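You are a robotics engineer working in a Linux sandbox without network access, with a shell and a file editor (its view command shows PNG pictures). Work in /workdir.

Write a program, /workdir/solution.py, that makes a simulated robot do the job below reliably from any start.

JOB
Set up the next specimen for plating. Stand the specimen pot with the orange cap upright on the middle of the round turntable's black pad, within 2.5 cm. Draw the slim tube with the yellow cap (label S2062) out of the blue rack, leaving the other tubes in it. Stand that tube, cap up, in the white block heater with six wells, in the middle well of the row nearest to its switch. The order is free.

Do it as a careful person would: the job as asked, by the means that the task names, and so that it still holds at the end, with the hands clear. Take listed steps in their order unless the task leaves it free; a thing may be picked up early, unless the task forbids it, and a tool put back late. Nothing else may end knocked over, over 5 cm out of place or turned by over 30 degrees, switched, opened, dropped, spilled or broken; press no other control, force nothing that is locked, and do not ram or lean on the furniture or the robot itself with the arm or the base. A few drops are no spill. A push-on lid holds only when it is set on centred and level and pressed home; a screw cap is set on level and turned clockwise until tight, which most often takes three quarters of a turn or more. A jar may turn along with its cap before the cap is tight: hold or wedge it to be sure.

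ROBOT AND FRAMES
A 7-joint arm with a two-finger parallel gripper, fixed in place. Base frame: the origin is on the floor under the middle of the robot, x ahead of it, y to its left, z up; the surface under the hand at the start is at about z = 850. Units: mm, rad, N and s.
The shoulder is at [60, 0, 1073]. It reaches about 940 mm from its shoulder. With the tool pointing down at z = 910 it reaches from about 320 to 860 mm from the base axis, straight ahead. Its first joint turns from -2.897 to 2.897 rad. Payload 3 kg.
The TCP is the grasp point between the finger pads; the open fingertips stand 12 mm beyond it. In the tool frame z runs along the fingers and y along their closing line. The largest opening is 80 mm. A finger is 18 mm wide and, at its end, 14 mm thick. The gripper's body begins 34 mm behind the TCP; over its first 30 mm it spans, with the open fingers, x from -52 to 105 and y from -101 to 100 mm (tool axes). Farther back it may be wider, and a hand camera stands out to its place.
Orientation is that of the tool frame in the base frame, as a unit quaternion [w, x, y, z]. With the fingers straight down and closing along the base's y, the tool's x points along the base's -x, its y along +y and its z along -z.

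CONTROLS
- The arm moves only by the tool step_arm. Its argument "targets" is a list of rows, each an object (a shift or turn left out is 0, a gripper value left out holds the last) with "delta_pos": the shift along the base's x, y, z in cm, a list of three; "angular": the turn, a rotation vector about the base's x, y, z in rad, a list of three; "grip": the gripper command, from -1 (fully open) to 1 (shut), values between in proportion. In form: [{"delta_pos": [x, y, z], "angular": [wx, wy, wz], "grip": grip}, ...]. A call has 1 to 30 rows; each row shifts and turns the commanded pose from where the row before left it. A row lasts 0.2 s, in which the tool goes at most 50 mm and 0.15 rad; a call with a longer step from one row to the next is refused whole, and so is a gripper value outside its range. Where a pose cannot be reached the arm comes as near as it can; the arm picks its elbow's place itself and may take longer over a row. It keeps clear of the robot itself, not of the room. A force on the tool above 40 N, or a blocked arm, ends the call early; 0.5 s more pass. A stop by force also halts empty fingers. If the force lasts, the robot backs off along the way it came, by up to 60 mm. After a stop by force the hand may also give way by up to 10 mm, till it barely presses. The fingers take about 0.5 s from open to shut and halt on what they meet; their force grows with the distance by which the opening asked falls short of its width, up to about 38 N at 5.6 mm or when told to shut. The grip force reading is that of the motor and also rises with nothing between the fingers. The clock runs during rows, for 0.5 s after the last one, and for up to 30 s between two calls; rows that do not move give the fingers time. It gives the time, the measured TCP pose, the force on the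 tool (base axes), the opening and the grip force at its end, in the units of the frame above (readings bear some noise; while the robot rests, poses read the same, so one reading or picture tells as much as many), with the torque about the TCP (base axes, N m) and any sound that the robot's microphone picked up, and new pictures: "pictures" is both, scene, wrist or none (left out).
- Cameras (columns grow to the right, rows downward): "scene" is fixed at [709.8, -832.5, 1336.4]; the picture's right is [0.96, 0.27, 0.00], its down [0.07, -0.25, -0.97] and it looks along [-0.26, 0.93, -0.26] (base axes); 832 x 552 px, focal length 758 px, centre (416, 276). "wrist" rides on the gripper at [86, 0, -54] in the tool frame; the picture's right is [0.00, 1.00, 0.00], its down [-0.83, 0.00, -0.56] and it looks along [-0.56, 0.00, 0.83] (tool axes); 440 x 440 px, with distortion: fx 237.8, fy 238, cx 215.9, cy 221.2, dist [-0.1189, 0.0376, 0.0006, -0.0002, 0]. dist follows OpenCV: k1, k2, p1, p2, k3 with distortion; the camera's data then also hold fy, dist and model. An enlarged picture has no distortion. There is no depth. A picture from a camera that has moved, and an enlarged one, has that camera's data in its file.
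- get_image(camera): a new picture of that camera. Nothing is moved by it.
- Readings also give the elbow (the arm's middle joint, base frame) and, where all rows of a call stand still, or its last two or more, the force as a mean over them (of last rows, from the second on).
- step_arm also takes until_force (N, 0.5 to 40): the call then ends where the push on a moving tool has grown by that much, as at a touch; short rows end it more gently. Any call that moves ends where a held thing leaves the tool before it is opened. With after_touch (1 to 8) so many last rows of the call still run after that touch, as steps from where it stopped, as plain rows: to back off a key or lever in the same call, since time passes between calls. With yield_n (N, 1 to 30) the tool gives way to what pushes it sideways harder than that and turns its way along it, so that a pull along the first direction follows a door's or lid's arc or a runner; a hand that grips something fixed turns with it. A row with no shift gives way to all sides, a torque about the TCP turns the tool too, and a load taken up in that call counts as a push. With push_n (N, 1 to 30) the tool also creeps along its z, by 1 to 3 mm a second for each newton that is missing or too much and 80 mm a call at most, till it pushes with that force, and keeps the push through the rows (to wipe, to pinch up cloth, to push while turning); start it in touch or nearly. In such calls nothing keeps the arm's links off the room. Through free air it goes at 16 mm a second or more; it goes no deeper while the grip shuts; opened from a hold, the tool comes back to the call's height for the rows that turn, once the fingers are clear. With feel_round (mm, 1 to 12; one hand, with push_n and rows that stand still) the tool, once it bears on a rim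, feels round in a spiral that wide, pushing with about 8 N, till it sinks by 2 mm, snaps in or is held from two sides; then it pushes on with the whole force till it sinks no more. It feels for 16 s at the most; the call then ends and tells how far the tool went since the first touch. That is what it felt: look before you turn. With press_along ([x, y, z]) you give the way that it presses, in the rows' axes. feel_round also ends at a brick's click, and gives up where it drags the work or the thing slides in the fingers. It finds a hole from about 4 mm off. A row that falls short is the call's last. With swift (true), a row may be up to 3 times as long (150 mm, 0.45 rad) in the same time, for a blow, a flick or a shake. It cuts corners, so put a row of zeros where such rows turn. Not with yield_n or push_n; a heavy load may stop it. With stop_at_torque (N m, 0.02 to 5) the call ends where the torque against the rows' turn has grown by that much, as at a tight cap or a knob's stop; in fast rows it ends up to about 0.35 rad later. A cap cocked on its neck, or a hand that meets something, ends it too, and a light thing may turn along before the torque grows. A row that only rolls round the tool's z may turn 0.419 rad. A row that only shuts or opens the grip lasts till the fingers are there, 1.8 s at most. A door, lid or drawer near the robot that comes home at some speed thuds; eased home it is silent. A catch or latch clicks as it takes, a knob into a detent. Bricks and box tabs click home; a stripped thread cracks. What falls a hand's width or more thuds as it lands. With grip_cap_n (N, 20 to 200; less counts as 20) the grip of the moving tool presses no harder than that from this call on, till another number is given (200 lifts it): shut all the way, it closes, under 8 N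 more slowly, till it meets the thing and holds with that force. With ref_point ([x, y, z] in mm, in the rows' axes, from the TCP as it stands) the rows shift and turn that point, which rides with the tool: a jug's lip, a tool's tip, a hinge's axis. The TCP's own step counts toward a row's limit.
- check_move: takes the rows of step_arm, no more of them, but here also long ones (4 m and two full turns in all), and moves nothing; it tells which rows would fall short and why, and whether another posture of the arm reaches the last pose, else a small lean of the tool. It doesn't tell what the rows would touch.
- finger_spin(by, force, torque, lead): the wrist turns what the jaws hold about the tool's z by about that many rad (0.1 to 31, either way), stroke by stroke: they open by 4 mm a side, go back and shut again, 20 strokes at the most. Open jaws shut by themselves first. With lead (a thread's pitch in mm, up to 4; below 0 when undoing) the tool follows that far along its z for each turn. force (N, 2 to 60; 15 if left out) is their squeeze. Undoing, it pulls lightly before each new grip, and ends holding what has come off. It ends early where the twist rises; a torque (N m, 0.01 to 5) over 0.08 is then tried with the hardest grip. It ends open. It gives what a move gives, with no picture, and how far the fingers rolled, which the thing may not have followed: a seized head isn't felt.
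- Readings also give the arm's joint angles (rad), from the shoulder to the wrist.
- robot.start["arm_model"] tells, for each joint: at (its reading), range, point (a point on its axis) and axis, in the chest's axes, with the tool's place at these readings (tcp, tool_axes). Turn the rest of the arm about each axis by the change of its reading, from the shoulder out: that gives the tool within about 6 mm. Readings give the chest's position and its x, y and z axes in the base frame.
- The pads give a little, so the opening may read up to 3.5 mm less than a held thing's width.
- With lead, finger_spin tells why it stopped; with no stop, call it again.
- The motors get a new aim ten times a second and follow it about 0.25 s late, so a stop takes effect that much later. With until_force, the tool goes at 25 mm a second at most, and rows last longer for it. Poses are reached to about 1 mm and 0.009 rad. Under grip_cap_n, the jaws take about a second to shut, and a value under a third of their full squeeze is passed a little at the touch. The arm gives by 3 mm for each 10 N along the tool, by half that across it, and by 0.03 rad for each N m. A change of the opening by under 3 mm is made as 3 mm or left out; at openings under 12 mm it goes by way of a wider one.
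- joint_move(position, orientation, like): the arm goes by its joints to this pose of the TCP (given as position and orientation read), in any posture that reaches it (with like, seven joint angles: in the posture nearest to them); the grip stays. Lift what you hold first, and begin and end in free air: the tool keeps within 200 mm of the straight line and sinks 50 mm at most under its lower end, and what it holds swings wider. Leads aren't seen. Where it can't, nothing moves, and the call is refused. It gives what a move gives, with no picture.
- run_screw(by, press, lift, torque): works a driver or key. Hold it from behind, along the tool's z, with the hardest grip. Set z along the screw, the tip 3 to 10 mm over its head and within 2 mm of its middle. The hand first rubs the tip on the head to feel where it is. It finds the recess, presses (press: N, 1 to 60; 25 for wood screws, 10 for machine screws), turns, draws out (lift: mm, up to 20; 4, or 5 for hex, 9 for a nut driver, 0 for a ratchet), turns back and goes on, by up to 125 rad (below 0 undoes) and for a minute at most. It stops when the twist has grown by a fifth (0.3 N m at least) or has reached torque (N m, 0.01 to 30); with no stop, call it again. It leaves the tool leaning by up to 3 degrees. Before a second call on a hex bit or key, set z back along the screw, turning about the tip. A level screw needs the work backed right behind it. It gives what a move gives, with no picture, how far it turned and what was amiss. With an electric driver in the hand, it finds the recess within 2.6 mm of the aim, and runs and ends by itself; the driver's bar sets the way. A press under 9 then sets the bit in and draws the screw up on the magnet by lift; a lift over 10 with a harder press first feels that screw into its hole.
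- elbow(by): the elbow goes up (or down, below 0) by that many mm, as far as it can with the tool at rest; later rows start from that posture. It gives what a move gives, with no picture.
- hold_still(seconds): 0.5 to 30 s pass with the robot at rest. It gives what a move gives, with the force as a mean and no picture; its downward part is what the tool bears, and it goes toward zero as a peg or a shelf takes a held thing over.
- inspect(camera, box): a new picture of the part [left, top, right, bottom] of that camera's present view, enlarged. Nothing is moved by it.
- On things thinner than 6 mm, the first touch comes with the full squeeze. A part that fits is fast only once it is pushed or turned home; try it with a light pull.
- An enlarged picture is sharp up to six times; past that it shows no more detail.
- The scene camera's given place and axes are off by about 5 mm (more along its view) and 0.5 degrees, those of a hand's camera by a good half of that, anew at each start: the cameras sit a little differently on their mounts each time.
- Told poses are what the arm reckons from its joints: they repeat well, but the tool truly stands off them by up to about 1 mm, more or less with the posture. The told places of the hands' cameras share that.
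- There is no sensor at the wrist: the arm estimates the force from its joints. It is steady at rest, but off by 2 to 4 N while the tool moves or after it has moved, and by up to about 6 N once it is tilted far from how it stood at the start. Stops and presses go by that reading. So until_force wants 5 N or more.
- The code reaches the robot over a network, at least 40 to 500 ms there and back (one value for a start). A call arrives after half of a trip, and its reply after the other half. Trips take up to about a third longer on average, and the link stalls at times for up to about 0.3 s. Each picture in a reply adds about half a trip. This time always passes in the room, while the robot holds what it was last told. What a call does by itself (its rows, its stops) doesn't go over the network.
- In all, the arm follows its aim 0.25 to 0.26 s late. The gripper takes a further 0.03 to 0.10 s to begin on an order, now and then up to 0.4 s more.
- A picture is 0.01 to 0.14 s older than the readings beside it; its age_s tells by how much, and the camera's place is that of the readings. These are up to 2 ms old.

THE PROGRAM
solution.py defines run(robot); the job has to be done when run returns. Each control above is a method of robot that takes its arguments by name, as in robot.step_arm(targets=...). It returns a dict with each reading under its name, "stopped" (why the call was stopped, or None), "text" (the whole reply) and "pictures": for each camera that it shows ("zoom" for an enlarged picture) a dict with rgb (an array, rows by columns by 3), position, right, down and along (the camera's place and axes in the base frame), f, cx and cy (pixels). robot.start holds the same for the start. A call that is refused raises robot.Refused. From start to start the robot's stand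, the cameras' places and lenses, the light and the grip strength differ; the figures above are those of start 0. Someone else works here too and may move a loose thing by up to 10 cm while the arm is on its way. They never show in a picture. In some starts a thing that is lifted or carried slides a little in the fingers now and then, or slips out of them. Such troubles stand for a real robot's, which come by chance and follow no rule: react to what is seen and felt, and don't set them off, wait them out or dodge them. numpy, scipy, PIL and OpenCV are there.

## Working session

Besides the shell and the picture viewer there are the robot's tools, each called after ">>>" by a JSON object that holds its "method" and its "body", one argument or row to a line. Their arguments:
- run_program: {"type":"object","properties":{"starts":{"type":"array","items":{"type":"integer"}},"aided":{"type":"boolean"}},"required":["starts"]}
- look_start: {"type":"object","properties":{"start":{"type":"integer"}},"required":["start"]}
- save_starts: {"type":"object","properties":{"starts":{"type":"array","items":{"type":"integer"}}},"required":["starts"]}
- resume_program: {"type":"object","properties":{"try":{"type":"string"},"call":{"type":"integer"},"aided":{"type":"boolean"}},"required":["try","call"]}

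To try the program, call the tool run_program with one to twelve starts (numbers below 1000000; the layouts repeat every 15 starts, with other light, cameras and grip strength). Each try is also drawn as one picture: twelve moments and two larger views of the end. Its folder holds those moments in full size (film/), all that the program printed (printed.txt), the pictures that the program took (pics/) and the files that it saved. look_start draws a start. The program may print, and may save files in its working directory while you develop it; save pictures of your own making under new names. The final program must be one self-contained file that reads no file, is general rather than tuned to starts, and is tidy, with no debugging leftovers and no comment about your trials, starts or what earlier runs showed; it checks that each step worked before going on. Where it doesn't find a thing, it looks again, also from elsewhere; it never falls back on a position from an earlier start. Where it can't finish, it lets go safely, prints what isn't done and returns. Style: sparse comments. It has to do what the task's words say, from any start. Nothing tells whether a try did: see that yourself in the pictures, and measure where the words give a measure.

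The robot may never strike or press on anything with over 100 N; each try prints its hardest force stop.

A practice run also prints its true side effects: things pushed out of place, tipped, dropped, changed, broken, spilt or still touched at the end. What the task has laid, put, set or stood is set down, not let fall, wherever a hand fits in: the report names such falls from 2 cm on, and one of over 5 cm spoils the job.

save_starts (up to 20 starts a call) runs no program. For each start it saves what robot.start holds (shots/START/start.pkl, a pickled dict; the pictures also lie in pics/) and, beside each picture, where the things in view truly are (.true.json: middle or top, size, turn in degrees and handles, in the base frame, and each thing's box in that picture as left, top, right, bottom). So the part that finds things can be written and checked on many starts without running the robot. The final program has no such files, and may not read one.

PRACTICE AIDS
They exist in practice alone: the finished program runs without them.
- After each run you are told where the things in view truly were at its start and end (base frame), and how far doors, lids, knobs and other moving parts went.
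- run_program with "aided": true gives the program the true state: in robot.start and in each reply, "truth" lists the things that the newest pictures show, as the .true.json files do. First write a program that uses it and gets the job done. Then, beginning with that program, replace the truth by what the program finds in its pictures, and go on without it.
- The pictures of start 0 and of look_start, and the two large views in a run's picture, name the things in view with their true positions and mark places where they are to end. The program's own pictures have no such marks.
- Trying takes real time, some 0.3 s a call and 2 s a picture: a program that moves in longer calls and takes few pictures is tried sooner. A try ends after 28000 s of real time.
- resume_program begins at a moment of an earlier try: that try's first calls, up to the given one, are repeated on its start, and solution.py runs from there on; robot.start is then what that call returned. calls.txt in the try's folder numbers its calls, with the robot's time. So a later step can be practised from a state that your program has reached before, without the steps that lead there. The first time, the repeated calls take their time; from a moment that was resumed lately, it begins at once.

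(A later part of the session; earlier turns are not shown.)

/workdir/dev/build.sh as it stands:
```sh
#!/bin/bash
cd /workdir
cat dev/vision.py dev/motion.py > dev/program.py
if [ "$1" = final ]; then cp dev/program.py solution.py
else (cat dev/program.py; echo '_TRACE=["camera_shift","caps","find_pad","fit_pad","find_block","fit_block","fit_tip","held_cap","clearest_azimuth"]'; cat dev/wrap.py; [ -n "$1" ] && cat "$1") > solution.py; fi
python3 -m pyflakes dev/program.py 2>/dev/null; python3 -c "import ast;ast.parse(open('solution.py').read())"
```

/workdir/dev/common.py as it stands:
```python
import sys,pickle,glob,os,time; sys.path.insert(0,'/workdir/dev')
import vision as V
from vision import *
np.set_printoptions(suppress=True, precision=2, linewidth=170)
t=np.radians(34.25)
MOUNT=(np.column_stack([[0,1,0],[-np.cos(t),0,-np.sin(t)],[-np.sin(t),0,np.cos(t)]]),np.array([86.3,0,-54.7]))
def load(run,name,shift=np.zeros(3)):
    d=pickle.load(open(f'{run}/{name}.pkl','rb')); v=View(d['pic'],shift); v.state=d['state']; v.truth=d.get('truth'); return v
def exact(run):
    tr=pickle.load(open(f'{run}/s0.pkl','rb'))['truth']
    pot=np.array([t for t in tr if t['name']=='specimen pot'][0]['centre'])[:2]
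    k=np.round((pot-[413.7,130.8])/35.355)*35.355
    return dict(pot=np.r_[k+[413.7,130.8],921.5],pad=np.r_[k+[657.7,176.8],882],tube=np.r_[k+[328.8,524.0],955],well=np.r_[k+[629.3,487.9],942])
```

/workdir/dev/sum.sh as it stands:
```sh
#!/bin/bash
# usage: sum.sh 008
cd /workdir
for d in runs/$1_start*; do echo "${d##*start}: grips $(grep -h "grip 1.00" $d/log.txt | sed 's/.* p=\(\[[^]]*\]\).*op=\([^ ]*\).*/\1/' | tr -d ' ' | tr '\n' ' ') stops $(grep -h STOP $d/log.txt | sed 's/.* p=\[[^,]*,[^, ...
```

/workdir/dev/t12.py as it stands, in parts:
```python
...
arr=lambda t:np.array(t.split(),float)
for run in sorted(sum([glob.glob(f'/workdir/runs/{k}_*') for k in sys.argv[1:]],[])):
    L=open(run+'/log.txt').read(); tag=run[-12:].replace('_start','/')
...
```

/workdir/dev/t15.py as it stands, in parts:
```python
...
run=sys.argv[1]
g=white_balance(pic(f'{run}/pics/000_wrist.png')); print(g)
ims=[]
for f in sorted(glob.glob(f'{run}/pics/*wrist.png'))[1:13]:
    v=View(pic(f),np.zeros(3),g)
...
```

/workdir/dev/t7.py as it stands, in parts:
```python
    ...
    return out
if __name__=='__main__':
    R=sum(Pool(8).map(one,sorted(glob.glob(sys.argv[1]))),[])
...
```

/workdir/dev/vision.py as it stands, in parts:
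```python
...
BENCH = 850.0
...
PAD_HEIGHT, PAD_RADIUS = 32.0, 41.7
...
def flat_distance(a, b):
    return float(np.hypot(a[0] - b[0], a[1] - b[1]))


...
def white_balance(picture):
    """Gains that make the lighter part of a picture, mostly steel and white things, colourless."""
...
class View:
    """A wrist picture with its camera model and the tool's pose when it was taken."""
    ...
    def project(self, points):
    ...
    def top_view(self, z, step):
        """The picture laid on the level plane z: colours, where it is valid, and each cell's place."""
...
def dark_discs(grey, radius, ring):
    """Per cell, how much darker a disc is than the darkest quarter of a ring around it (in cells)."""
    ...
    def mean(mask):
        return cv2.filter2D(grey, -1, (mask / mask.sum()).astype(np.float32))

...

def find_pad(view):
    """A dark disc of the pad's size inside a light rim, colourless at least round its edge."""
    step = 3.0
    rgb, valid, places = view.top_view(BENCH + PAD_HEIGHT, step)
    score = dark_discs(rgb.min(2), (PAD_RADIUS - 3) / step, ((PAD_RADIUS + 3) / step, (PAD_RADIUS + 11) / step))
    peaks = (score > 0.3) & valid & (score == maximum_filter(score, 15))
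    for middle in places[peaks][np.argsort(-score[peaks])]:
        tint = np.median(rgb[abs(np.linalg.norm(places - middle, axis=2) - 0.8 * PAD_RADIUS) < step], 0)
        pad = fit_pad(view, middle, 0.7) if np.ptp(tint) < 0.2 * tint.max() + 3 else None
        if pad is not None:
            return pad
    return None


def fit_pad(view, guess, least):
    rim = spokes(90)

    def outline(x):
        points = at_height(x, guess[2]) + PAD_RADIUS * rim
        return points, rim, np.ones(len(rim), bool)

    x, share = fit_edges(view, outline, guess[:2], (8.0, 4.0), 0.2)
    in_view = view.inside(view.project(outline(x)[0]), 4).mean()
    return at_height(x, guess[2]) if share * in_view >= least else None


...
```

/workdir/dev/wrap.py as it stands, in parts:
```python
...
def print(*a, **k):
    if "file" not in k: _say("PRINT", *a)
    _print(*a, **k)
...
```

View /workdir/v/a.png

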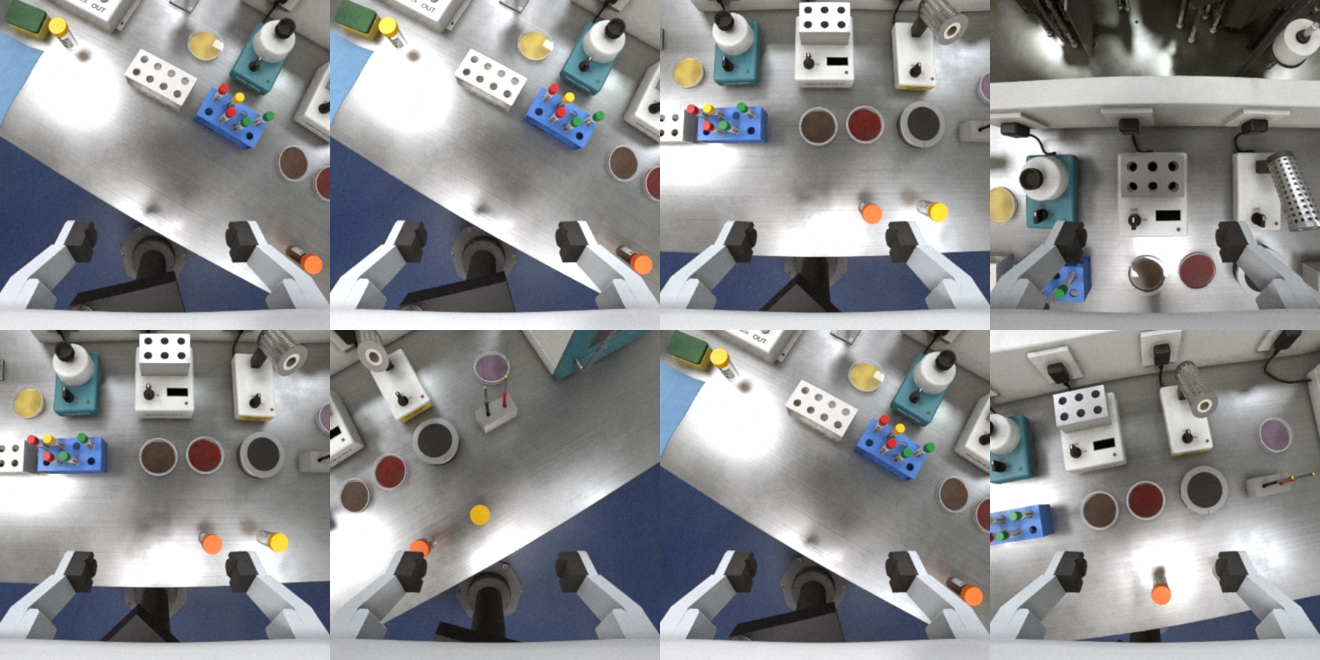

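```bash
cd /workdir/dev && cat > t16.py <<'E'
from common import *
import json
from PIL import Image
from multiprocessing import Pool
def pic(f):
    d=json.load(open(f.replace('.png','.json'))); d['rgb']=np.asarray(Image.open(f).convert('RGB')); return d
def cands(view):
    step=3.0
    rgb, valid, places = view.top_view(BENCH + PAD_HEIGHT, step)
    score = dark_discs(rgb.min(2), (PAD_RADIUS - 3) / step, ((PAD_RADIUS + 3) / step, (PAD_RADIUS + 11) / step))
    peaks = (score > 0.3) & valid & (score == maximum_filter(score, 15))
    out=[]
    for middle,sc in zip(places[peaks],score[peaks]):
        pad=fit_pad(view,middle,0.7)
        if pad is None: continue
        r=np.linalg.norm(places-pad,axis=2)
        tint=np.median(rgb[abs(np.linalg.norm(places - middle, axis=2) - 0.8 * PAD_RADIUS) < step], 0)
        i,j=np.unravel_index(r.argmin(),r.shape)
        g=np.arange(-80,80,1.0); x,y=np.meshgrid(g,g); P=pad+np.stack([x,y,0*x],-1)
        crop=cv2.remap(view.rgb,view.project(P).astype(np.float32),None,cv2.INTER_LINEAR)
        out.append(dict(pad=pad,score=sc,tint=tint,crop=crop,eye=view.eye))
    return out
def one(run):
    g=white_balance(pic(f'{run}/pics/000_wrist.png')); out=[]
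    for f in sorted(glob.glob(f'{run}/pics/*wrist.png'))[1:26]:
        v=View(pic(f),np.zeros(3),g)
        if v.eye[2]<1200: continue
        for c in cands(v): c['f']=f; out.append(c)
    return out
if __name__=='__main__':
    runs=sorted(sum([glob.glob(f'/workdir/runs/{k}_*') for k in ('008','012','013','018')],[]))
    with Pool(os.cpu_count()) as p: R=sum(p.map(one,runs),[])
    pickle.dump(R,open('/workdir/dev/padc.pkl','wb')); print(len(R))
E
nproc; time python3 t16.py
cat > t17.py <<'E'
from common import *
R=pickle.load(open('padc.pkl','rb'))
for c in R:
    d=c['pad'][:2]-[657.7,176.8]
    c['m']=np.ptp(c['tint'])/(0.2*c['tint'].max()+3)
# true pad = the candidate cluster with the lowest median tint in each run
import collections
runs=collections.defaultdict(list)
for c in R: runs[c['f'].split('/')[3]].append(c)
T=[];F=[]
for r,cs in runs.items():
    best=min(cs,key=lambda c:np.median([d['m'] for d in cs if flat_distance(d['pad'],c['pad'])<30]))
    for c in cs: c['true']=flat_distance(c['pad'],best['pad'])<30; (T if c['true'] else F).append(c)
pickle.dump(R,open('padc.pkl','wb'))
T.sort(key=lambda c:-c['m']);F.sort(key=lambda c:c['m'])
print(len(T),len(F))
print('true',[(round(float(c['m']),2),round(float(c['score']),2)) for c in T[:8]],'scores',np.percentile([c['score'] for c in T],[0,5,50,100]))
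print('false',[(round(float(c['m']),2),round(float(c['score']),2),c['f'][14:-10]) for c in F[:16]],'scores',np.percentile([c['score'] for c in F],[0,5,50,100]))
ims=[c['crop'] for c in T[:8]+sorted(T,key=lambda c:c['score'])[:8]+F[:16]]
cv2.imwrite('/workdir/v/a.png',np.vstack([np.hstack(ims[k:k+8]) for k in (0,8,16,24)])[...,::-1])
E
python3 t17.py
```

```text
2
348
286 62
true [(0.51, 0.59), (0.47, 0.66), (0.45, 0.67), (0.45, 0.61), (0.44, 0.59), (0.43, 0.61), (0.43, 0.59), (0.43, 0.67)] scores [0.31 0.48 0.58 0.72]
false [(0.08, 0.6, '008_start103/pics/060'), (0.08, 0.56, '008_start103/pics/057'), (0.09, 0.58, '008_start103/pics/004'), (0.09, 0.53, '008_start103/pics/054'), (0.11, 0.54, '008_start103/pics/055'), (0.12, 0.34, '018_start4011/pics/009'), (0.21, 0.37, '013_start310/pics/098'), (0.21, 0.33, '013_start300/pics/102'), (0.23, 0.32, '013_start303/pics/097'), (0.26, 0.31, '013_start307/pics/102'), (0.26, 0.34, '013_start301/pics/007'), (0.26, 0.37, '013_start310/pics/009'), (0.27, 0.33, '013_start300/pics/009'), (0.27, 0.31, '013_start307/pics/006'), (0.29, 0.35, '013_start303/pics/006'), (0.3, 0.32, '012_start210/pics/006')] scores [0.31 0.32 0.56 0.63]
real	0m34.838s
user	1m3.965s
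sys	0m3.452s
```

View /workdir/v/a.png

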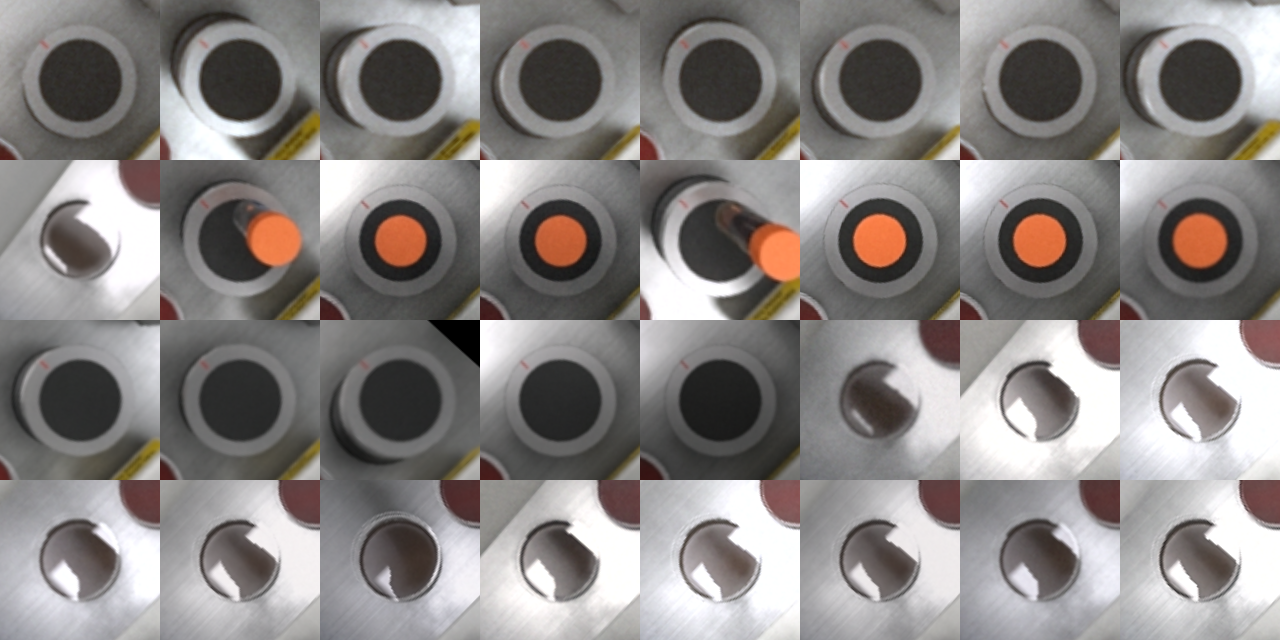

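```bash
cd /workdir/dev && cat > t18.py <<'E'
from common import *
R=pickle.load(open('padc.pkl','rb'))
g=np.arange(-80,80,1.0); x,y=np.meshgrid(g,g); r=np.hypot(x,y)
for c in R:
    k=(c['pad'][:2]-[657.7,176.8]); c['true']=abs(k[0]-k[1])<25 if False else None
    a=cv2.GaussianBlur(c['crop'],(0,0),1).astype(np.float32)
    ring=a[abs(r-0.8*PAD_RADIUS)<3]; rim=np.median(a[abs(r-49)<3].mean(1))
    tint=np.median(ring,0)
    c['even']=np.mean(abs(ring-tint).max(1)<0.12*(rim-tint.mean())+2)
    c['dark']=tint.mean()/rim
    c['true']=c['pad'][0]-c['pad'][1]>300
T=[c for c in R if c['true']];F=[c for c in R if not c['true']]
print(len(T),len(F))
for k in ('even','dark','score','m'):
    print(k,'T',np.percentile([c[k] for c in T],[0,2,10,50,90,100]),'F',np.percentile([c[k] for c in F],[0,10,50,90,100]),'F colourless',np.percentile([c[k] for c in F if c['m']<1.3],[0,10,50,90,100]))
T.sort(key=lambda c:c['even']);F.sort(key=lambda c:c['m'])
print([(round(float(c['even']),2),round(float(c['m']),2),round(float(c['score']),2)) for c in F])
ims=[c['crop'] for c in T[:8]+F[-24:]]
cv2.imwrite('/workdir/v/a.png',np.vstack([np.hstack(ims[k:k+8]) for k in (0,8,16,24)])[...,::-1])
E
python3 t18.py
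```

```text
295 53
even T [0.6  0.71 0.97 1.   1.   1.  ] F [0.12 0.15 0.81 0.86 0.9 ] F colourless [0.12 0.13 0.2  0.7  0.86]
dark T [0.25 0.28 0.32 0.34 0.36 0.4 ] F [0.35 0.37 0.4  0.63 0.66] F colourless [0.45 0.48 0.58 0.64 0.66]
score T [0.31 0.46 0.5  0.58 0.61 0.72] F [0.31 0.32 0.56 0.62 0.63] F colourless [0.31 0.31 0.34 0.47 0.54]
m T [0.   0.   0.   0.08 0.23 1.48] F [0.03 0.26 1.38 1.52 1.84] F colourless [0.03 0.21 0.29 0.81 1.12]
[(0.12, 0.03, 0.31), (0.31, 0.12, 0.34), (0.17, 0.21, 0.37), (0.13, 0.21, 0.33), (0.2, 0.23, 0.32), (0.15, 0.26, 0.31), (0.2, 0.26, 0.34), (0.2, 0.26, 0.37), (0.15, 0.27, 0.33), (0.16, 0.27, 0.31), (0.21, 0.29, 0.35), (0.14, 0.3, 0.32), (0.13, 0.35, 0.4), (0.28, 0.35, 0.32), (0.16, 0.4, 0.4), (0.38, 0.48, 0.32), (0.47, 0.5, 0.38), (0.16, 0.8, 0.42), (0.7, 0.81, 0.47), (0.86, 0.98, 0.52), (0.84, 1.12, 0.54), (0.86, 1.36, 0.58), (0.85, 1.37, 0.58), (0.86, 1.38, 0.58), (0.82, 1.38, 0.56), (0.83, 1.38, 0.62), (0.86, 1.38, 0.56), (0.8, 1.39, 0.59), (0.82, 1.39, 0.57), (0.8, 1.4, 0.6), (0.87, 1.41, 0.52), (0.8, 1.42, 0.61), (0.83, 1.42, 0.6), (0.85, 1.42, 0.58), (0.86, 1.44, 0.62), (0.85, 1.44, 0.62), (0.85, 1.45, 0.62), (0.82, 1.46, 0.62), (0.78, 1.46, 0.61), (0.81, 1.46, 0.55), (0.79, 1.46, 0.59), (0.83, 1.47, 0.58), (0.81, 1.48, 0.62), (0.85, 1.49, 0.63), (0.88, 1.51, 0.59), (0.81, 1.51, 0.56), (0.85, 1.52, 0.54), (0.82, 1.52, 0.62), (0.86, 1.53, 0.61), (0.9, 1.54, 0.58), (0.89, 1.6, 0.61), (0.64, 1.62, 0.49), (0.62, 1.84, 0.52)]
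```

View /workdir/v/a.png

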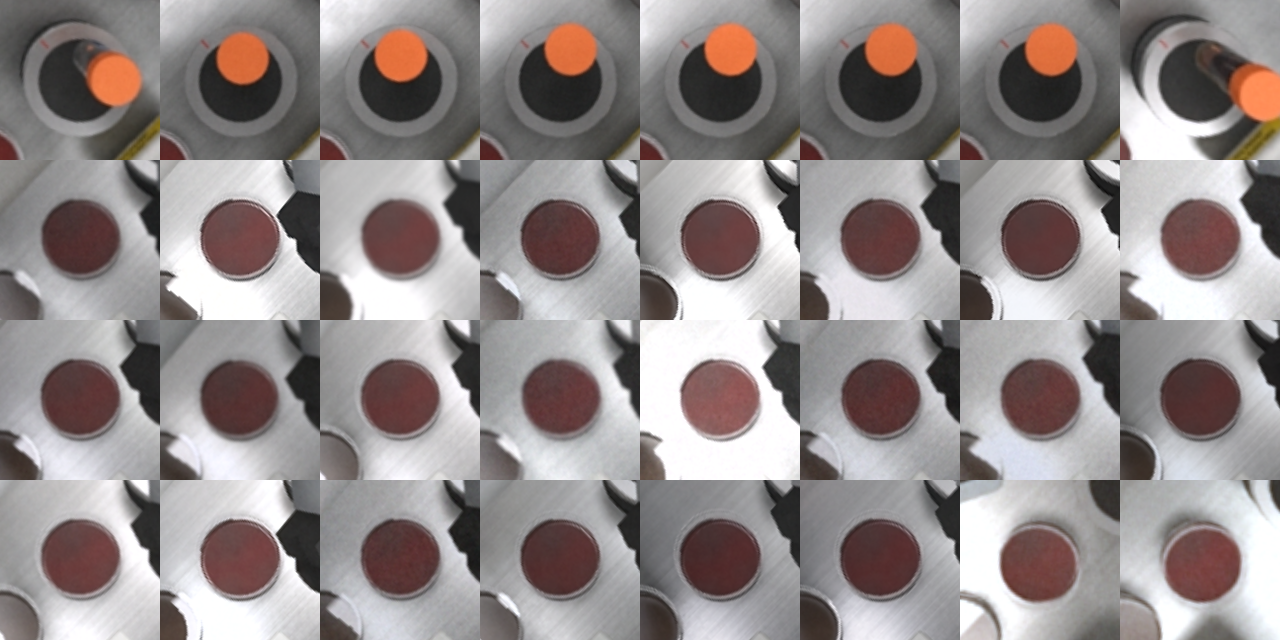

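```bash
cd /workdir/dev && cat > t18.py <<'E'
from common import *
R=pickle.load(open('padc.pkl','rb'))
g=np.arange(-80,80,1.0); x,y=np.meshgrid(g,g); r=np.hypot(x,y)
for c in R:
    a=cv2.GaussianBlur(c['crop'],(0,0),1.2).astype(np.float32)
    c['ring']=a[abs(r-0.8*PAD_RADIUS)<3]; c['rim']=np.median(a[abs(r-49)<3])
    c['true']=c['pad'][0]-c['pad'][1]>300
T=[c for c in R if c['true']];F=[c for c in R if not c['true']]
for d in (0.45,0.5,0.55):
  for t,o in ((0.12,3),(0.15,3),(0.2,3),(0.15,2)):
    f=lambda c:np.mean((c['ring'].max(1)<d*c['rim'])&(np.ptp(c['ring'],axis=1)<t*c['ring'].max(1)+o))
    print(d,t,o,'T',np.sort([f(c) for c in T])[:8],'F',np.sort([f(c) for c in F])[-5:])
print([(c['f'],c['pad'],c['score'],c['m']) for c in T if c['m']>1 or c['score']<0.45])
E
python3 t18.py
```

```text
0.45 0.12 3 T [0.   0.   0.   0.01 0.02 0.59 0.66 0.66] F [0.19 0.19 0.21 0.22 0.24]
0.45 0.15 3 T [0.   0.   0.   0.01 0.03 0.59 0.66 0.67] F [0.19 0.21 0.22 0.25 0.31]
0.45 0.2 3 T [0.   0.   0.   0.03 0.04 0.6  0.66 0.67] F [0.22 0.22 0.23 0.28 0.39]
0.45 0.15 2 T [0.   0.   0.   0.01 0.02 0.59 0.66 0.66] F [0.19 0.2  0.22 0.23 0.28]
0.5 0.12 3 T [0.   0.   0.   0.01 0.02 0.6  0.66 0.66] F [0.25 0.26 0.29 0.31 0.32]
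0.5 0.15 3 T [0.   0.   0.   0.01 0.03 0.6  0.66 0.67] F [0.26 0.28 0.31 0.34 0.39]
0.5 0.2 3 T [0.   0.   0.01 0.03 0.05 0.6  0.66 0.67] F [0.28 0.31 0.33 0.36 0.47]
0.5 0.15 2 T [0.   0.   0.   0.01 0.02 0.6  0.66 0.66] F [0.26 0.27 0.31 0.31 0.36]
0.55 0.12 3 T [0.   0.   0.   0.01 0.02 0.61 0.66 0.66] F [0.37 0.38 0.39 0.4  0.43]
0.55 0.15 3 T [0.   0.   0.   0.01 0.03 0.61 0.66 0.67] F [0.38 0.43 0.43 0.44 0.48]
0.55 0.2 3 T [0.01 0.01 0.04 0.05 0.1  0.62 0.66 0.67] F [0.43 0.46 0.52 0.55 0.55]
0.55 0.15 2 T [0.   0.   0.   0.01 0.02 0.61 0.66 0.66] F [0.38 0.41 0.41 0.43 0.45]
[('/workdir/runs/008_start101/pics/121_wrist.png', array([691.1 , 281.48, 882.  ]), np.float32(0.37854293), np.float32(0.03875969)), ('/workdir/runs/008_start111/pics/006_wrist.png', array([636.47, 290.37, 882.  ]), np.float32(0.32067132), np.float32(1.4822134)), ('/workdir/runs/012_start208/pics/006_wrist.png', array([634.02, 291.04, 882.  ]), np.float32(0.53510684), np.float32(1.3438735)), ('/workdir/runs/013_start306/pics/006_wrist.png', array([638.62, 291.97, 882.  ]), np.float32(0.5885626), np.float32(1.4503816)), ('/workdir/runs/013_start306/pics/099_wrist.png', array([638.6 , 292.05, 882.  ]), np.float32(0.5748915), np.float32(1.4444444)), ('/workdir/runs/013_start310/pics/102_wrist.png', array([693.01, 212.09, 882.  ]), np.float32(0.4454159), np.float32(0.0)), ('/workdir/runs/013_start310/pics/103_wrist.png', array([693.03, 212.09, 882.  ]), np.float32(0.44240406), np.float32(0.0)), ('/workdir/runs/018_start4003/pics/011_wrist.png', array([633.85, 290.83, 882.  ]), np.float32(0.3074364), np.float32(1.4220183))]
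```

```bash
cd /workdir/dev && python3 - <<'E'
s=open('vision.py').read()
old=s[s.index('def find_pad(view):'):s.index('def fit_pad(')]
new='''def find_pad(view):
    """A dark disc of the pad's size inside a light rim; unlike a dish, it is evenly black near its edge."""
    step = 3.0
    rgb, valid, places = view.top_view(BENCH + PAD_HEIGHT, step)
    score = dark_discs(rgb.min(2), (PAD_RADIUS - 3) / step, ((PAD_RADIUS + 3) / step, (PAD_RADIUS + 11) / step))
    peaks = (score > 0.3) & valid & (score == maximum_filter(score, 15))
    for middle in places[peaks][np.argsort(-score[peaks])]:
        pad = fit_pad(view, middle, 0.7)
        if pad is not None:
            ring, rim = (rgb[abs(np.linalg.norm(places - pad, axis=2) - PAD_RADIUS - d) < step] for d in (-8, 7))
            black = (ring.max(1) < 0.55 * np.median(rim)) & (np.ptp(ring, axis=1) < 0.15 * ring.max(1) + 3)
            if black.mean() > 0.5:
                return pad
    return None


'''
open('vision.py','w').write(s.replace(old,new))
E
cat > t19.py <<'E'
from common import *
import json
from PIL import Image
from multiprocessing import Pool
R=pickle.load(open('padc.pkl','rb'))
def pic(f):
    d=json.load(open(f.replace('.png','.json'))); d['rgb']=np.asarray(Image.open(f).convert('RGB')); return d
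def one(f):
    g=white_balance(pic(os.path.dirname(f)+'/000_wrist.png'))
    t=time.process_time(); p=find_pad(View(pic(f),np.zeros(3),g)); t=time.process_time()-t
    true=[c['pad'] for c in R if c['f']==f and c['pad'][0]-c['pad'][1]>370]
    return ('ok' if (p is None and not true) or (p is not None and true and flat_distance(p,true[0])<3) else 'miss' if p is None else 'FALSE'),f,p,t
if __name__=='__main__':
    with Pool(2) as p: o=p.map(one,sorted({c['f'] for c in R}))
    print(len(o),max(x[3] for x in o),[x for x in o if x[0]!='ok'])
E
python3 t19.py
cat > e11.py <<'E'

# degraded cameras
_MODES = [dict(cast=(0.72, 1.0, 1.3), gain=0.8, blur=0.0, noise=3), dict(cast=(1, 1, 1), gain=0.4, blur=0.5, noise=4),
          dict(cast=(1, 1, 1), gain=1.0, blur=1.1, noise=2), dict(cast=(1.1, 1, 0.85), gain=1.6, blur=0.0, noise=2),
          dict(cast=(0.9, 1.15, 0.9), gain=1.0, blur=0.4, noise=9), dict(cast=(1.25, 0.97, 0.75), gain=0.7, blur=0.7, noise=4)]
_rng = np.random.default_rng(0)
def _spoil(pic, m):
    a = pic["rgb"].astype(np.float32); z = pic["f"] / 238
    if m["blur"]: a = cv2.GaussianBlur(a, (0, 0), m["blur"] * max(1, z / 2))
    a = a * np.array(m["cast"]) * m["gain"] + _rng.normal(0, m["noise"], a.shape)
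    pic["rgb"] = np.clip(a, 0, 255).astype(np.uint8)
class _Spoiled:
    def __init__(s, r, m): s.r = r; s.m = m; s.start = r.start; s.Refused = r.Refused; _spoil(s.start["pictures"]["wrist"], m)
    def __getattr__(s, k):
        def call(**kw):
            o = getattr(s.r, k)(**kw)
            for p in (o.get("pictures") or {}).values(): _spoil(p, s.m)
            return o
        return call
_run11 = run
def run(robot):
    import os
    k = int(robot.start["pictures"]["wrist"]["rgb"].sum()) % len(_MODES)
    k = _PICK.get(int(robot.start["pictures"]["wrist"]["rgb"].sum()), k)
    print("mode", k, _MODES[k])
    _run11(_Spoiled(robot, _MODES[k]))
E
python3 - <<'E'
import pickle
pick={}
for k,s in enumerate([5020,5021,5022,5023,5024,5025]):
    d=pickle.load(open(f'/workdir/shots/{s}/start.pkl','rb')); pick[int(d['pictures']['wrist']['rgb'].sum())]=k
open('/workdir/dev/e11.py','a').write(f'_PICK={pick}\n')
E
./build.sh; cd /workdir; grep -c . solution.py
```

```text
339 0.1929514560000003 [('FALSE', '/workdir/runs/013_start301/pics/007_wrist.png', array([553.47, 502.67, 882.  ]), 0.13485711400000078)]
724
```

>>> {"method": "run_program", "body": {
  "starts": [4006,5110,5118,5060,5061,5113]
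}}

```text
start 4006: the program ran to its end; ended at 120 s after 89 calls; force stops 0; side effects: none; picture: runs/025_start4006/film.png
truly, at the start (base frame, mm): specimen pot middle [484.0, 272.0, 884.0], turned 135.0 degrees; turntable's pad top [728.0, 318.0, 882.0], turned 135.0 degrees; sample tube middle [400.0, 665.0, 903.0], turned -32.0 degrees; block heater's middle front well top [700.0, 629.0, 900.0], turned 135.0 degrees; tube cap middle [374.0, 640.0, 948.0], turned -65.0 degrees; tube cap middle [400.0, 614.0, 948.0], turned -54.0 degrees; sample tube middle [374.0, 640.0, 903.0], turned -65.0 degrees; tube cap middle [374.0, 691.0, 948.0], turned -43.0 degrees; tube cap middle [400.0, 665.0, 948.0], turned -32.0 degrees; sample tube middle [400.0, 614.0, 903.0], turned -54.0 degrees; tube cap middle [450.0, 614.0, 948.0], turned -21.0 degrees; sample tube middle [374.0, 691.0, 903.0], turned -43.0 degrees
truly, at the end (base frame, mm): specimen pot middle [729.0, 318.0, 916.0], turned 128.0 degrees; turntable's pad top [728.0, 318.0, 882.0], turned 136.0 degrees; sample tube middle [701.0, 630.0, 949.0], turned 13.0 degrees; block heater's middle front well top [700.0, 629.0, 900.0], turned 135.0 degrees; pot cap middle [729.0, 318.0, 947.0], turned 128.0 degrees; wire loop middle [820.0, 215.0, 960.0], turned 135.0 degrees; turntable disc middle [728.0, 318.0, 877.0], turned to 0.6 degrees (shut 0.0, open 360.0); wire loop middle [851.0, 183.0, 960.0], turned 135.0 degrees; pot cap middle [590.0, 166.0, 915.0], turned 135.0 degrees; plate turntable middle [728.0, 318.0, 860.0], turned -45.0 degrees; steriliser switch middle [803.0, 421.0, 897.0], turned to 0.0 degrees (shut 0.0, open 90.0); petri dish lid middle [629.0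, 417.0, 861.0], turned -45.0 degrees; specimen pot middle [590.0, 166.0, 884.0], turned 135.0 degrees; blood agar dish middle [629.0, 417.0, 857.0], turned -45.0 degrees; loop stand middle [831.0, 194.0, 872.0], turned -45.0 degrees; loop steriliser middle [849.0, 453.0, 936.0], turned -45.0 degrees
truly, parts that move: block heater switch turns from 0 (shut) to 90 (open) degrees: 0 at the start, 0 to 0 on the way, 0 at the end; mixer cup slides from 0 (shut) to 4 (open) mm: -0 at the start, -0 to -0 on the way, -0 at the end; steriliser switch turns from 0 (shut) to 90 (open) degrees: 0 at the start, 0 to 0 on the way, 0 at the end; vortex mixer switch turns from 0 (shut) to 90 (open) degrees: 0 at the start, 0 to 0 on the way, 0 at the end; turntable disc turns from 0 (shut) to 360 (open) degrees: 0 at the start, 0 to 0.6 on the way, 0.6 at the end
Done.

start 5110: the program ran to its end; ended at 96 s after 89 calls; force stops 0; side effects: none; picture: runs/025_start5110/film.png
truly, at the start (base frame, mm): specimen pot middle [449.0, 166.0, 884.0], turned 135.0 degrees; turntable's pad top [693.0, 212.0, 882.0], turned 135.0 degrees; sample tube middle [364.0, 559.0, 903.0], turned -32.0 degrees; block heater's middle front well top [665.0, 523.0, 900.0], turned 135.0 degrees; tube cap middle [339.0, 534.0, 948.0], turned -65.0 degrees; tube cap middle [364.0, 508.0, 948.0], turned -54.0 degrees; tube cap middle [339.0, 585.0, 948.0], turned -43.0 degrees; tube cap middle [364.0, 559.0, 948.0], turned -32.0 degrees; tube cap middle [415.0, 508.0, 948.0], turned -21.0 degrees; sample tube middle [339.0, 534.0, 903.0], turned -65.0 degrees; sample tube middle [364.0, 508.0, 903.0], turned -54.0 degrees; sample tube middle [339.0, 585.0, 903.0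], turned -43.0 degrees; sample tube middle [415.0, 508.0, 903.0], turned -21.0 degrees; blue tube rack middle [364.0, 534.0, 875.0], turned -45.0 degrees; white tube rack middle [230.0, 668.0, 875.0], turned -45.0 degrees; vortex mixer switch middle [457.0, 643.0, 901.0], turned to 0.0 degrees (shut 0.0, open 90.0)
truly, at the end (base frame, mm): specimen pot middle [693.0, 212.0, 916.0], turned 130.0 degrees; turntable's pad top [693.0, 212.0, 882.0], turned 136.0 degrees; sample tube middle [665.0, 523.0, 949.0], turned 9.0 degrees; block heater's middle front well top [665.0, 523.0, 900.0], turned 135.0 degrees; pot cap middle [693.0, 212.0, 947.0], turned 130.0 degrees; wire loop middle [784.0, 108.0, 960.0], turned 135.0 degrees; turntable disc middle [693.0, 212.0, 877.0], turned to 0.5 degrees (shut 0.0, open 360.0); wire loop middle [816.0, 77.0, 960.0], turned 135.0 degrees; pot cap middle [555.0, 60.0, 915.0], turned 135.0 degrees; plate turntable middle [693.0, 212.0, 860.0], turned -45.0 degrees; steriliser switch middle [767.0, 315.0, 897.0], turned to 0.0 degrees (shut 0.0, open 90.0); petri dish lid middle [594.0, 311.0, 861.0], turned -45.0 degrees; specimen pot middle [555.0, 60.0, 884.0], turned 135.0 degrees; blood agar dish middle [594.0, 311.0, 857.0], turned -45.0 degrees; loop stand middle [795.0, 88.0, 872.0], turned -45.0 degrees; loop steriliser middle [813.0, 346.0, 936.0], turned -45.0 degrees
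truly, parts that move: vortex mixer switch turns from 0 (shut) to 90 (open) degrees: 0 at the start, 0 to 0 on the way, 0 at the end; block heater switch turns from 0 (shut) to 90 (open) degrees: 0 at the start, 0 to 0 on the way, 0 at the end; mixer cup slides from 0 (shut) to 4 (open) mm: -0 at the start, -0 to -0 on the way, -0 at the end; steriliser switch turns from 0 (shut) to 90 (open) degrees: 0 at the start, 0 to 0 on the way, 0 at the end; turntable disc turns from 0 (shut) to 360 (open) degrees: 0 at the start, 0 to 0.5 on the way, 0.5 at the end
Done.

start 5118: the program ran to its end; ended at 116 s after 89 calls; force stops 0; side effects: none; picture: runs/025_start5118/film.png
truly, at the start (base frame, mm): specimen pot middle [449.0, 166.0, 884.0], turned 135.0 degrees; turntable's pad top [693.0, 212.0, 882.0], turned 135.0 degrees; sample tube middle [364.0, 559.0, 903.0], turned -32.0 degrees; block heater's middle front well top [665.0, 523.0, 900.0], turned 135.0 degrees; pot cap middle [555.0, 60.0, 915.0], turned 135.0 degrees; pot cap middle [449.0, 166.0, 915.0], turned 135.0 degrees; specimen pot middle [555.0, 60.0, 884.0], turned 135.0 degrees; wire loop middle [784.0, 108.0, 960.0], turned 135.0 degrees; wire loop middle [816.0, 77.0, 960.0], turned 135.0 degrees; turntable disc middle [693.0, 212.0, 877.0], turned to 0.0 degrees (shut 0.0, open 360.0); plate turntable middle [693.0, 212.0, 860.0], turned -45.0 degrees; petri dish lid middle [594.0, 311.0, 861.0], turned -45.0 degrees; loop stand middle [795.0, 88.0, 872.0], turned -45.0 degrees; blood agar dish middle [594.0, 311.0, 857.0], turned -45.0 degrees; steriliser switch middle [767.0, 315.0, 897.0], turned to 0.0 degrees (shut 0.0, open 90.0); petri dish lid middle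 [509.0, 389.0, 861.0], turned -20.0 degrees
truly, at the end (base frame, mm): specimen pot middle [693.0, 213.0, 916.0], turned 130.0 degrees; turntable's pad top [693.0, 212.0, 882.0], turned 135.0 degrees; sample tube middle [665.0, 524.0, 949.0], turned 9.0 degrees; block heater's middle front well top [665.0, 523.0, 900.0], turned 135.0 degrees; pot cap middle [693.0, 213.0, 947.0], turned 130.0 degrees; wire loop middle [784.0, 108.0, 960.0], turned 135.0 degrees; turntable disc middle [693.0, 212.0, 877.0], turned to -0.1 degrees (shut 0.0, open 360.0); wire loop middle [816.0, 77.0, 960.0], turned 135.0 degrees; pot cap middle [555.0, 60.0, 915.0], turned 135.0 degrees; plate turntable middle [693.0, 212.0, 860.0], turned -45.0 degrees; steriliser switch middle [767.0, 315.0, 897.0], turned to 0.0 degrees (shut 0.0, open 90.0); petri dish lid middle [594.0, 311.0, 861.0], turned -45.0 degrees; specimen pot middle [555.0, 60.0, 884.0], turned 135.0 degrees; blood agar dish middle [594.0, 311.0, 857.0], turned -45.0 degrees; loop stand middle [795.0, 88.0, 872.0], turned -45.0 degrees; loop steriliser middle [813.0, 346.0, 936.0], turned -45.0 degrees
truly, parts that move: turntable disc turns from 0 (shut) to 360 (open) degrees: 0 at the start, -0.1 to 0 on the way, -0.1 at the end; steriliser switch turns from 0 (shut) to 90 (open) degrees: 0 at the start, 0 to 0 on the way, 0 at the end; block heater switch turns from 0 (shut) to 90 (open) degrees: 0 at the start, 0 to 0 on the way, 0 at the end; mixer cup slides from 0 (shut) to 4 (open) mm: -0 at the start, -0 to -0 on the way, -0 at the end; vortex mixer switch turns from 0 (shut) to 90 (open) degrees: 0 at the start, 0 to 0 on the way, 0 at the end
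Done.

start 5060: the program ran to its end; ended at 105 s after 91 calls; force stops 0; side effects: none; picture: runs/025_start5060/film.png
truly, at the start (base frame, mm): specimen pot middle [378.0, 166.0, 884.0], turned 135.0 degrees; turntable's pad top [622.0, 212.0, 882.0], turned 135.0 degrees; sample tube middle [293.0, 559.0, 903.0], turned -32.0 degrees; block heater's middle front well top [594.0, 523.0, 900.0], turned 135.0 degrees; tube cap middle [268.0, 534.0, 948.0], turned -65.0 degrees; tube cap middle [293.0, 508.0, 948.0], turned -54.0 degrees; tube cap middle [293.0, 559.0, 948.0], turned -32.0 degrees; tube cap middle [268.0, 585.0, 948.0], turned -43.0 degrees; tube cap middle [344.0, 508.0, 948.0], turned -21.0 degrees; sample tube middle [268.0, 534.0, 903.0], turned -65.0 degrees; sample tube middle [293.0, 508.0, 903.0], turned -54.0 degrees; sample tube middle [268.0, 585.0, 903.0], turned -43.0 degrees; sample tube middle [344.0, 508.0, 903.0], turned -21.0 degrees; blue tube rack middle [293.0, 534.0, 875.0], turned -45.0 degrees; vortex mixer switch middle [386.0, 643.0, 901.0], turned to 0.0 degrees (shut 0.0, open 90.0); white tube rack middle [159.0, 668.0, 875.0], turned -45.0 degrees
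truly, at the end (base frame, mm): specimen pot middle [621.0, 215.0, 916.0], turned 129.0 degrees; turntable's pad top [622.0, 212.0, 882.0], turned 135.0 degrees; sample tube middle [594.0, 524.0, 949.0], turned 13.0 degrees; block heater's middle front well top [594.0, 523.0, 900.0], turned 135.0 degrees; pot cap middle [621.0, 215.0, 947.0], turned 129.0 degrees; wire loop middle [714.0, 108.0, 960.0], turned 135.0 degrees; turntable disc middle [622.0, 212.0, 877.0], turned to -0.5 degrees (shut 0.0, open 360.0); wire loop middle [745.0, 77.0, 960.0], turned 135.0 degrees; pot cap middle [484.0, 60.0, 915.0], turned 135.0 degrees; plate turntable middle [622.0, 212.0, 860.0], turned -45.0 degrees; steriliser switch middle [697.0, 315.0, 897.0], turned to 0.0 degrees (shut 0.0, open 90.0); petri dish lid middle [523.0, 311.0, 861.0], turned -45.0 degrees; specimen pot middle [484.0, 60.0, 884.0], turned 135.0 degrees; blood agar dish middle [523.0, 311.0, 857.0], turned -45.0 degrees; loop stand middle [725.0, 88.0, 872.0], turned -45.0 degrees; loop steriliser middle [742.0, 346.0, 936.0], turned -45.0 degrees
truly, parts that move: vortex mixer switch turns from 0 (shut) to 90 (open) degrees: 0 at the start, 0 to 0 on the way, 0 at the end; block heater switch turns from 0 (shut) to 90 (open) degrees: 0 at the start, 0 to 0 on the way, 0 at the end; mixer cup slides from 0 (shut) to 4 (open) mm: -0 at the start, -0 to -0 on the way, -0 at the end; steriliser switch turns from 0 (shut) to 90 (open) degrees: 0 at the start, 0 to 0 on the way, 0 at the end; turntable disc turns from 0 (shut) to 360 (open) degrees: 0 at the start, -0.5 to 0 on the way, -0.5 at the end
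Done.

start 5061: the program ran to its end; ended at 105 s after 89 calls; force stops 0; side effects: none; picture: runs/025_start5061/film.png
truly, at the start (base frame, mm): specimen pot middle [484.0, 131.0, 884.0], turned 135.0 degrees; turntable's pad top [728.0, 177.0, 882.0], turned 135.0 degrees; sample tube middle [400.0, 524.0, 903.0], turned -32.0 degrees; block heater's middle front well top [700.0, 488.0, 900.0], turned 135.0 degrees; tube cap middle [400.0, 473.0, 948.0], turned -54.0 degrees; tube cap middle [374.0, 499.0, 948.0], turned -65.0 degrees; tube cap middle [450.0, 473.0, 948.0], turned -21.0 degrees; tube cap middle [400.0, 524.0, 948.0], turned -32.0 degrees; sample tube middle [400.0, 473.0, 903.0], turned -54.0 degrees; tube cap middle [374.0, 549.0, 948.0], turned -43.0 degrees; sample tube middle [374.0, 499.0, 903.0], turned -65.0 degrees; sample tube middle [450.0, 473.0, 903.0], turned -21.0 degrees; blue tube rack middle [400.0, 499.0, 875.0], turned -45.0 degrees; sample tube middle [374.0, 549.0, 903.0], turned -43.0 degrees; pot cap middle [484.0, 131.0, 915.0], turned 135.0 degrees; petri dish lid middle [544.0, 354.0, 861.0], turned -20.0 degrees
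truly, at the end (base frame, mm): specimen pot middle [729.0, 176.0, 916.0], turned 133.0 degrees; turntable's pad top [728.0, 177.0, 882.0], turned 135.0 degrees; sample tube middle [701.0, 487.0, 949.0], turned 6.0 degrees; block heater's middle front well top [700.0, 488.0, 900.0], turned 135.0 degrees; pot cap middle [729.0, 176.0, 947.0], turned 133.0 degrees; wire loop middle [820.0, 73.0, 960.0], turned 135.0 degrees; turntable disc middle [728.0, 177.0, 877.0], turned to -0.0 degrees (shut 0.0, open 360.0); wire loop middle [851.0, 42.0, 960.0], turned 135.0 degrees; pot cap middle [590.0, 25.0, 915.0], turned 135.0 degrees; plate turntable middle [728.0, 177.0, 860.0], turned -45.0 degrees; steriliser switch middle [803.0, 279.0, 897.0], turned to 0.0 degrees (shut 0.0, open 90.0); petri dish lid middle [629.0, 276.0, 861.0], turned -45.0 degrees; specimen pot middle [590.0, 25.0, 884.0], turned 135.0 degrees; blood agar dish middle [629.0, 276.0, 857.0], turned -45.0 degrees; loop stand middle [831.0, 53.0, 872.0], turned -45.0 degrees; loop steriliser middle [849.0, 311.0, 936.0], turned -45.0 degrees
truly, parts that move: block heater switch turns from 0 (shut) to 90 (open) degrees: 0 at the start, 0 to 0 on the way, 0 at the end; mixer cup slides from 0 (shut) to 4 (open) mm: -0 at the start, -0 to -0 on the way, -0 at the end; vortex mixer switch turns from 0 (shut) to 90 (open) degrees: 0 at the start, 0 to 0 on the way, 0 at the end; steriliser switch turns from 0 (shut) to 90 (open) degrees: 0 at the start, 0 to 0 on the way, 0 at the end; turntable disc turns from 0 (shut) to 360 (open) degrees: 0 at the start, 0 to 0 on the way, -0 at the end
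Done.

start 5113: the program ran to its end; ended at 106 s after 87 calls; force stops 0; side effects: none; picture: runs/025_start5113/film.png
truly, at the start (base frame, mm): specimen pot middle [484.0, 131.0, 884.0], turned 135.0 degrees; turntable's pad top [728.0, 177.0, 882.0], turned 135.0 degrees; sample tube middle [400.0, 524.0, 903.0], turned -32.0 degrees; block heater's middle front well top [700.0, 488.0, 900.0], turned 135.0 degrees; pot cap middle [484.0, 131.0, 915.0], turned 135.0 degrees; pot cap middle [590.0, 25.0, 915.0], turned 135.0 degrees; specimen pot middle [590.0, 25.0, 884.0], turned 135.0 degrees
truly, at the end (base frame, mm): specimen pot middle [729.0, 177.0, 916.0], turned 132.0 degrees; turntable's pad top [728.0, 177.0, 882.0], turned 135.0 degrees; sample tube middle [701.0, 488.0, 949.0], turned 6.0 degrees; block heater's middle front well top [700.0, 488.0, 900.0], turned 135.0 degrees; pot cap middle [729.0, 177.0, 947.0], turned 132.0 degrees; wire loop middle [820.0, 73.0, 960.0], turned 135.0 degrees; turntable disc middle [728.0, 177.0, 877.0], turned to -0.3 degrees (shut 0.0, open 360.0); wire loop middle [851.0, 42.0, 960.0], turned 135.0 degrees; pot cap middle [590.0, 25.0, 915.0], turned 135.0 degrees; plate turntable middle [728.0, 177.0, 860.0], turned -45.0 degrees; steriliser switch middle [803.0, 279.0, 897.0], turned to 0.0 degrees (shut 0.0, open 90.0); petri dish lid middle [629.0, 276.0, 861.0], turned -45.0 degrees; specimen pot middle [590.0, 25.0, 884.0], turned 135.0 degrees; blood agar dish middle [629.0, 276.0, 857.0], turned -45.0 degrees; loop stand middle [831.0, 53.0, 872.0], turned -45.0 degrees; loop steriliser middle [849.0, 311.0, 936.0], turned -45.0 degrees
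truly, parts that move: turntable disc turns from 0 (shut) to 360 (open) degrees: 0 at the start, -0.3 to 0 on the way, -0.3 at the end; steriliser switch turns from 0 (shut) to 90 (open) degrees: 0 at the start, 0 to 0 on the way, 0 at the end; block heater switch turns from 0 (shut) to 90 (open) degrees: 0 at the start, 0 to 0 on the way, 0 at the end; mixer cup slides from 0 (shut) to 4 (open) mm: -0 at the start, -0 to -0 on the way, -0 at the end; vortex mixer switch turns from 0 (shut) to 90 (open) degrees: 0 at the start, 0 to 0 on the way, 0 at the end
Done.
```

```bash
cd /workdir && dev/sum.sh 025 && dev/build.sh dev/e11.py && tail -3 solution.py
```

```text
4006: grips [400.9,665.3,952.0] [484.4,271.8,892.3]  stops 924.7  jm=10 tips=2/0 cal=1 ref=0
5060: grips [294.3,559.4,952.3] [377.5,166.0,892.3]  stops 998.2 934.4  jm=10 tips=3/0 cal=1 ref=0
5061: grips [400.5,524.3,952.2] [483.1,130.9,893.7]  stops 998.2 926.1  jm=10 tips=2/0 cal=1 ref=0
5110: grips [364.7,560.0,952.2] [448.4,166.1,892.3]  stops 998.3 924.6  jm=10 tips=2/0 cal=1 ref=0
5113: grips [400.1,524.5,951.9] [483.6,131.1,893.0]  stops 998.0 925.4  jm=10 tips=1/0 cal=1 ref=0
5118: grips [365.3,558.9,952.2] [448.6,165.4,893.5]  stops 998.2 925.8  jm=10 tips=2/0 cal=1 ref=0
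    print("mode", k, _MODES[k])
    _run11(_Spoiled(robot, _MODES[k]))
_PICK={64306293: 0, 56458271: 1, 59421785: 2, 75205419: 3, 79773288: 4, 66099506: 5}
```

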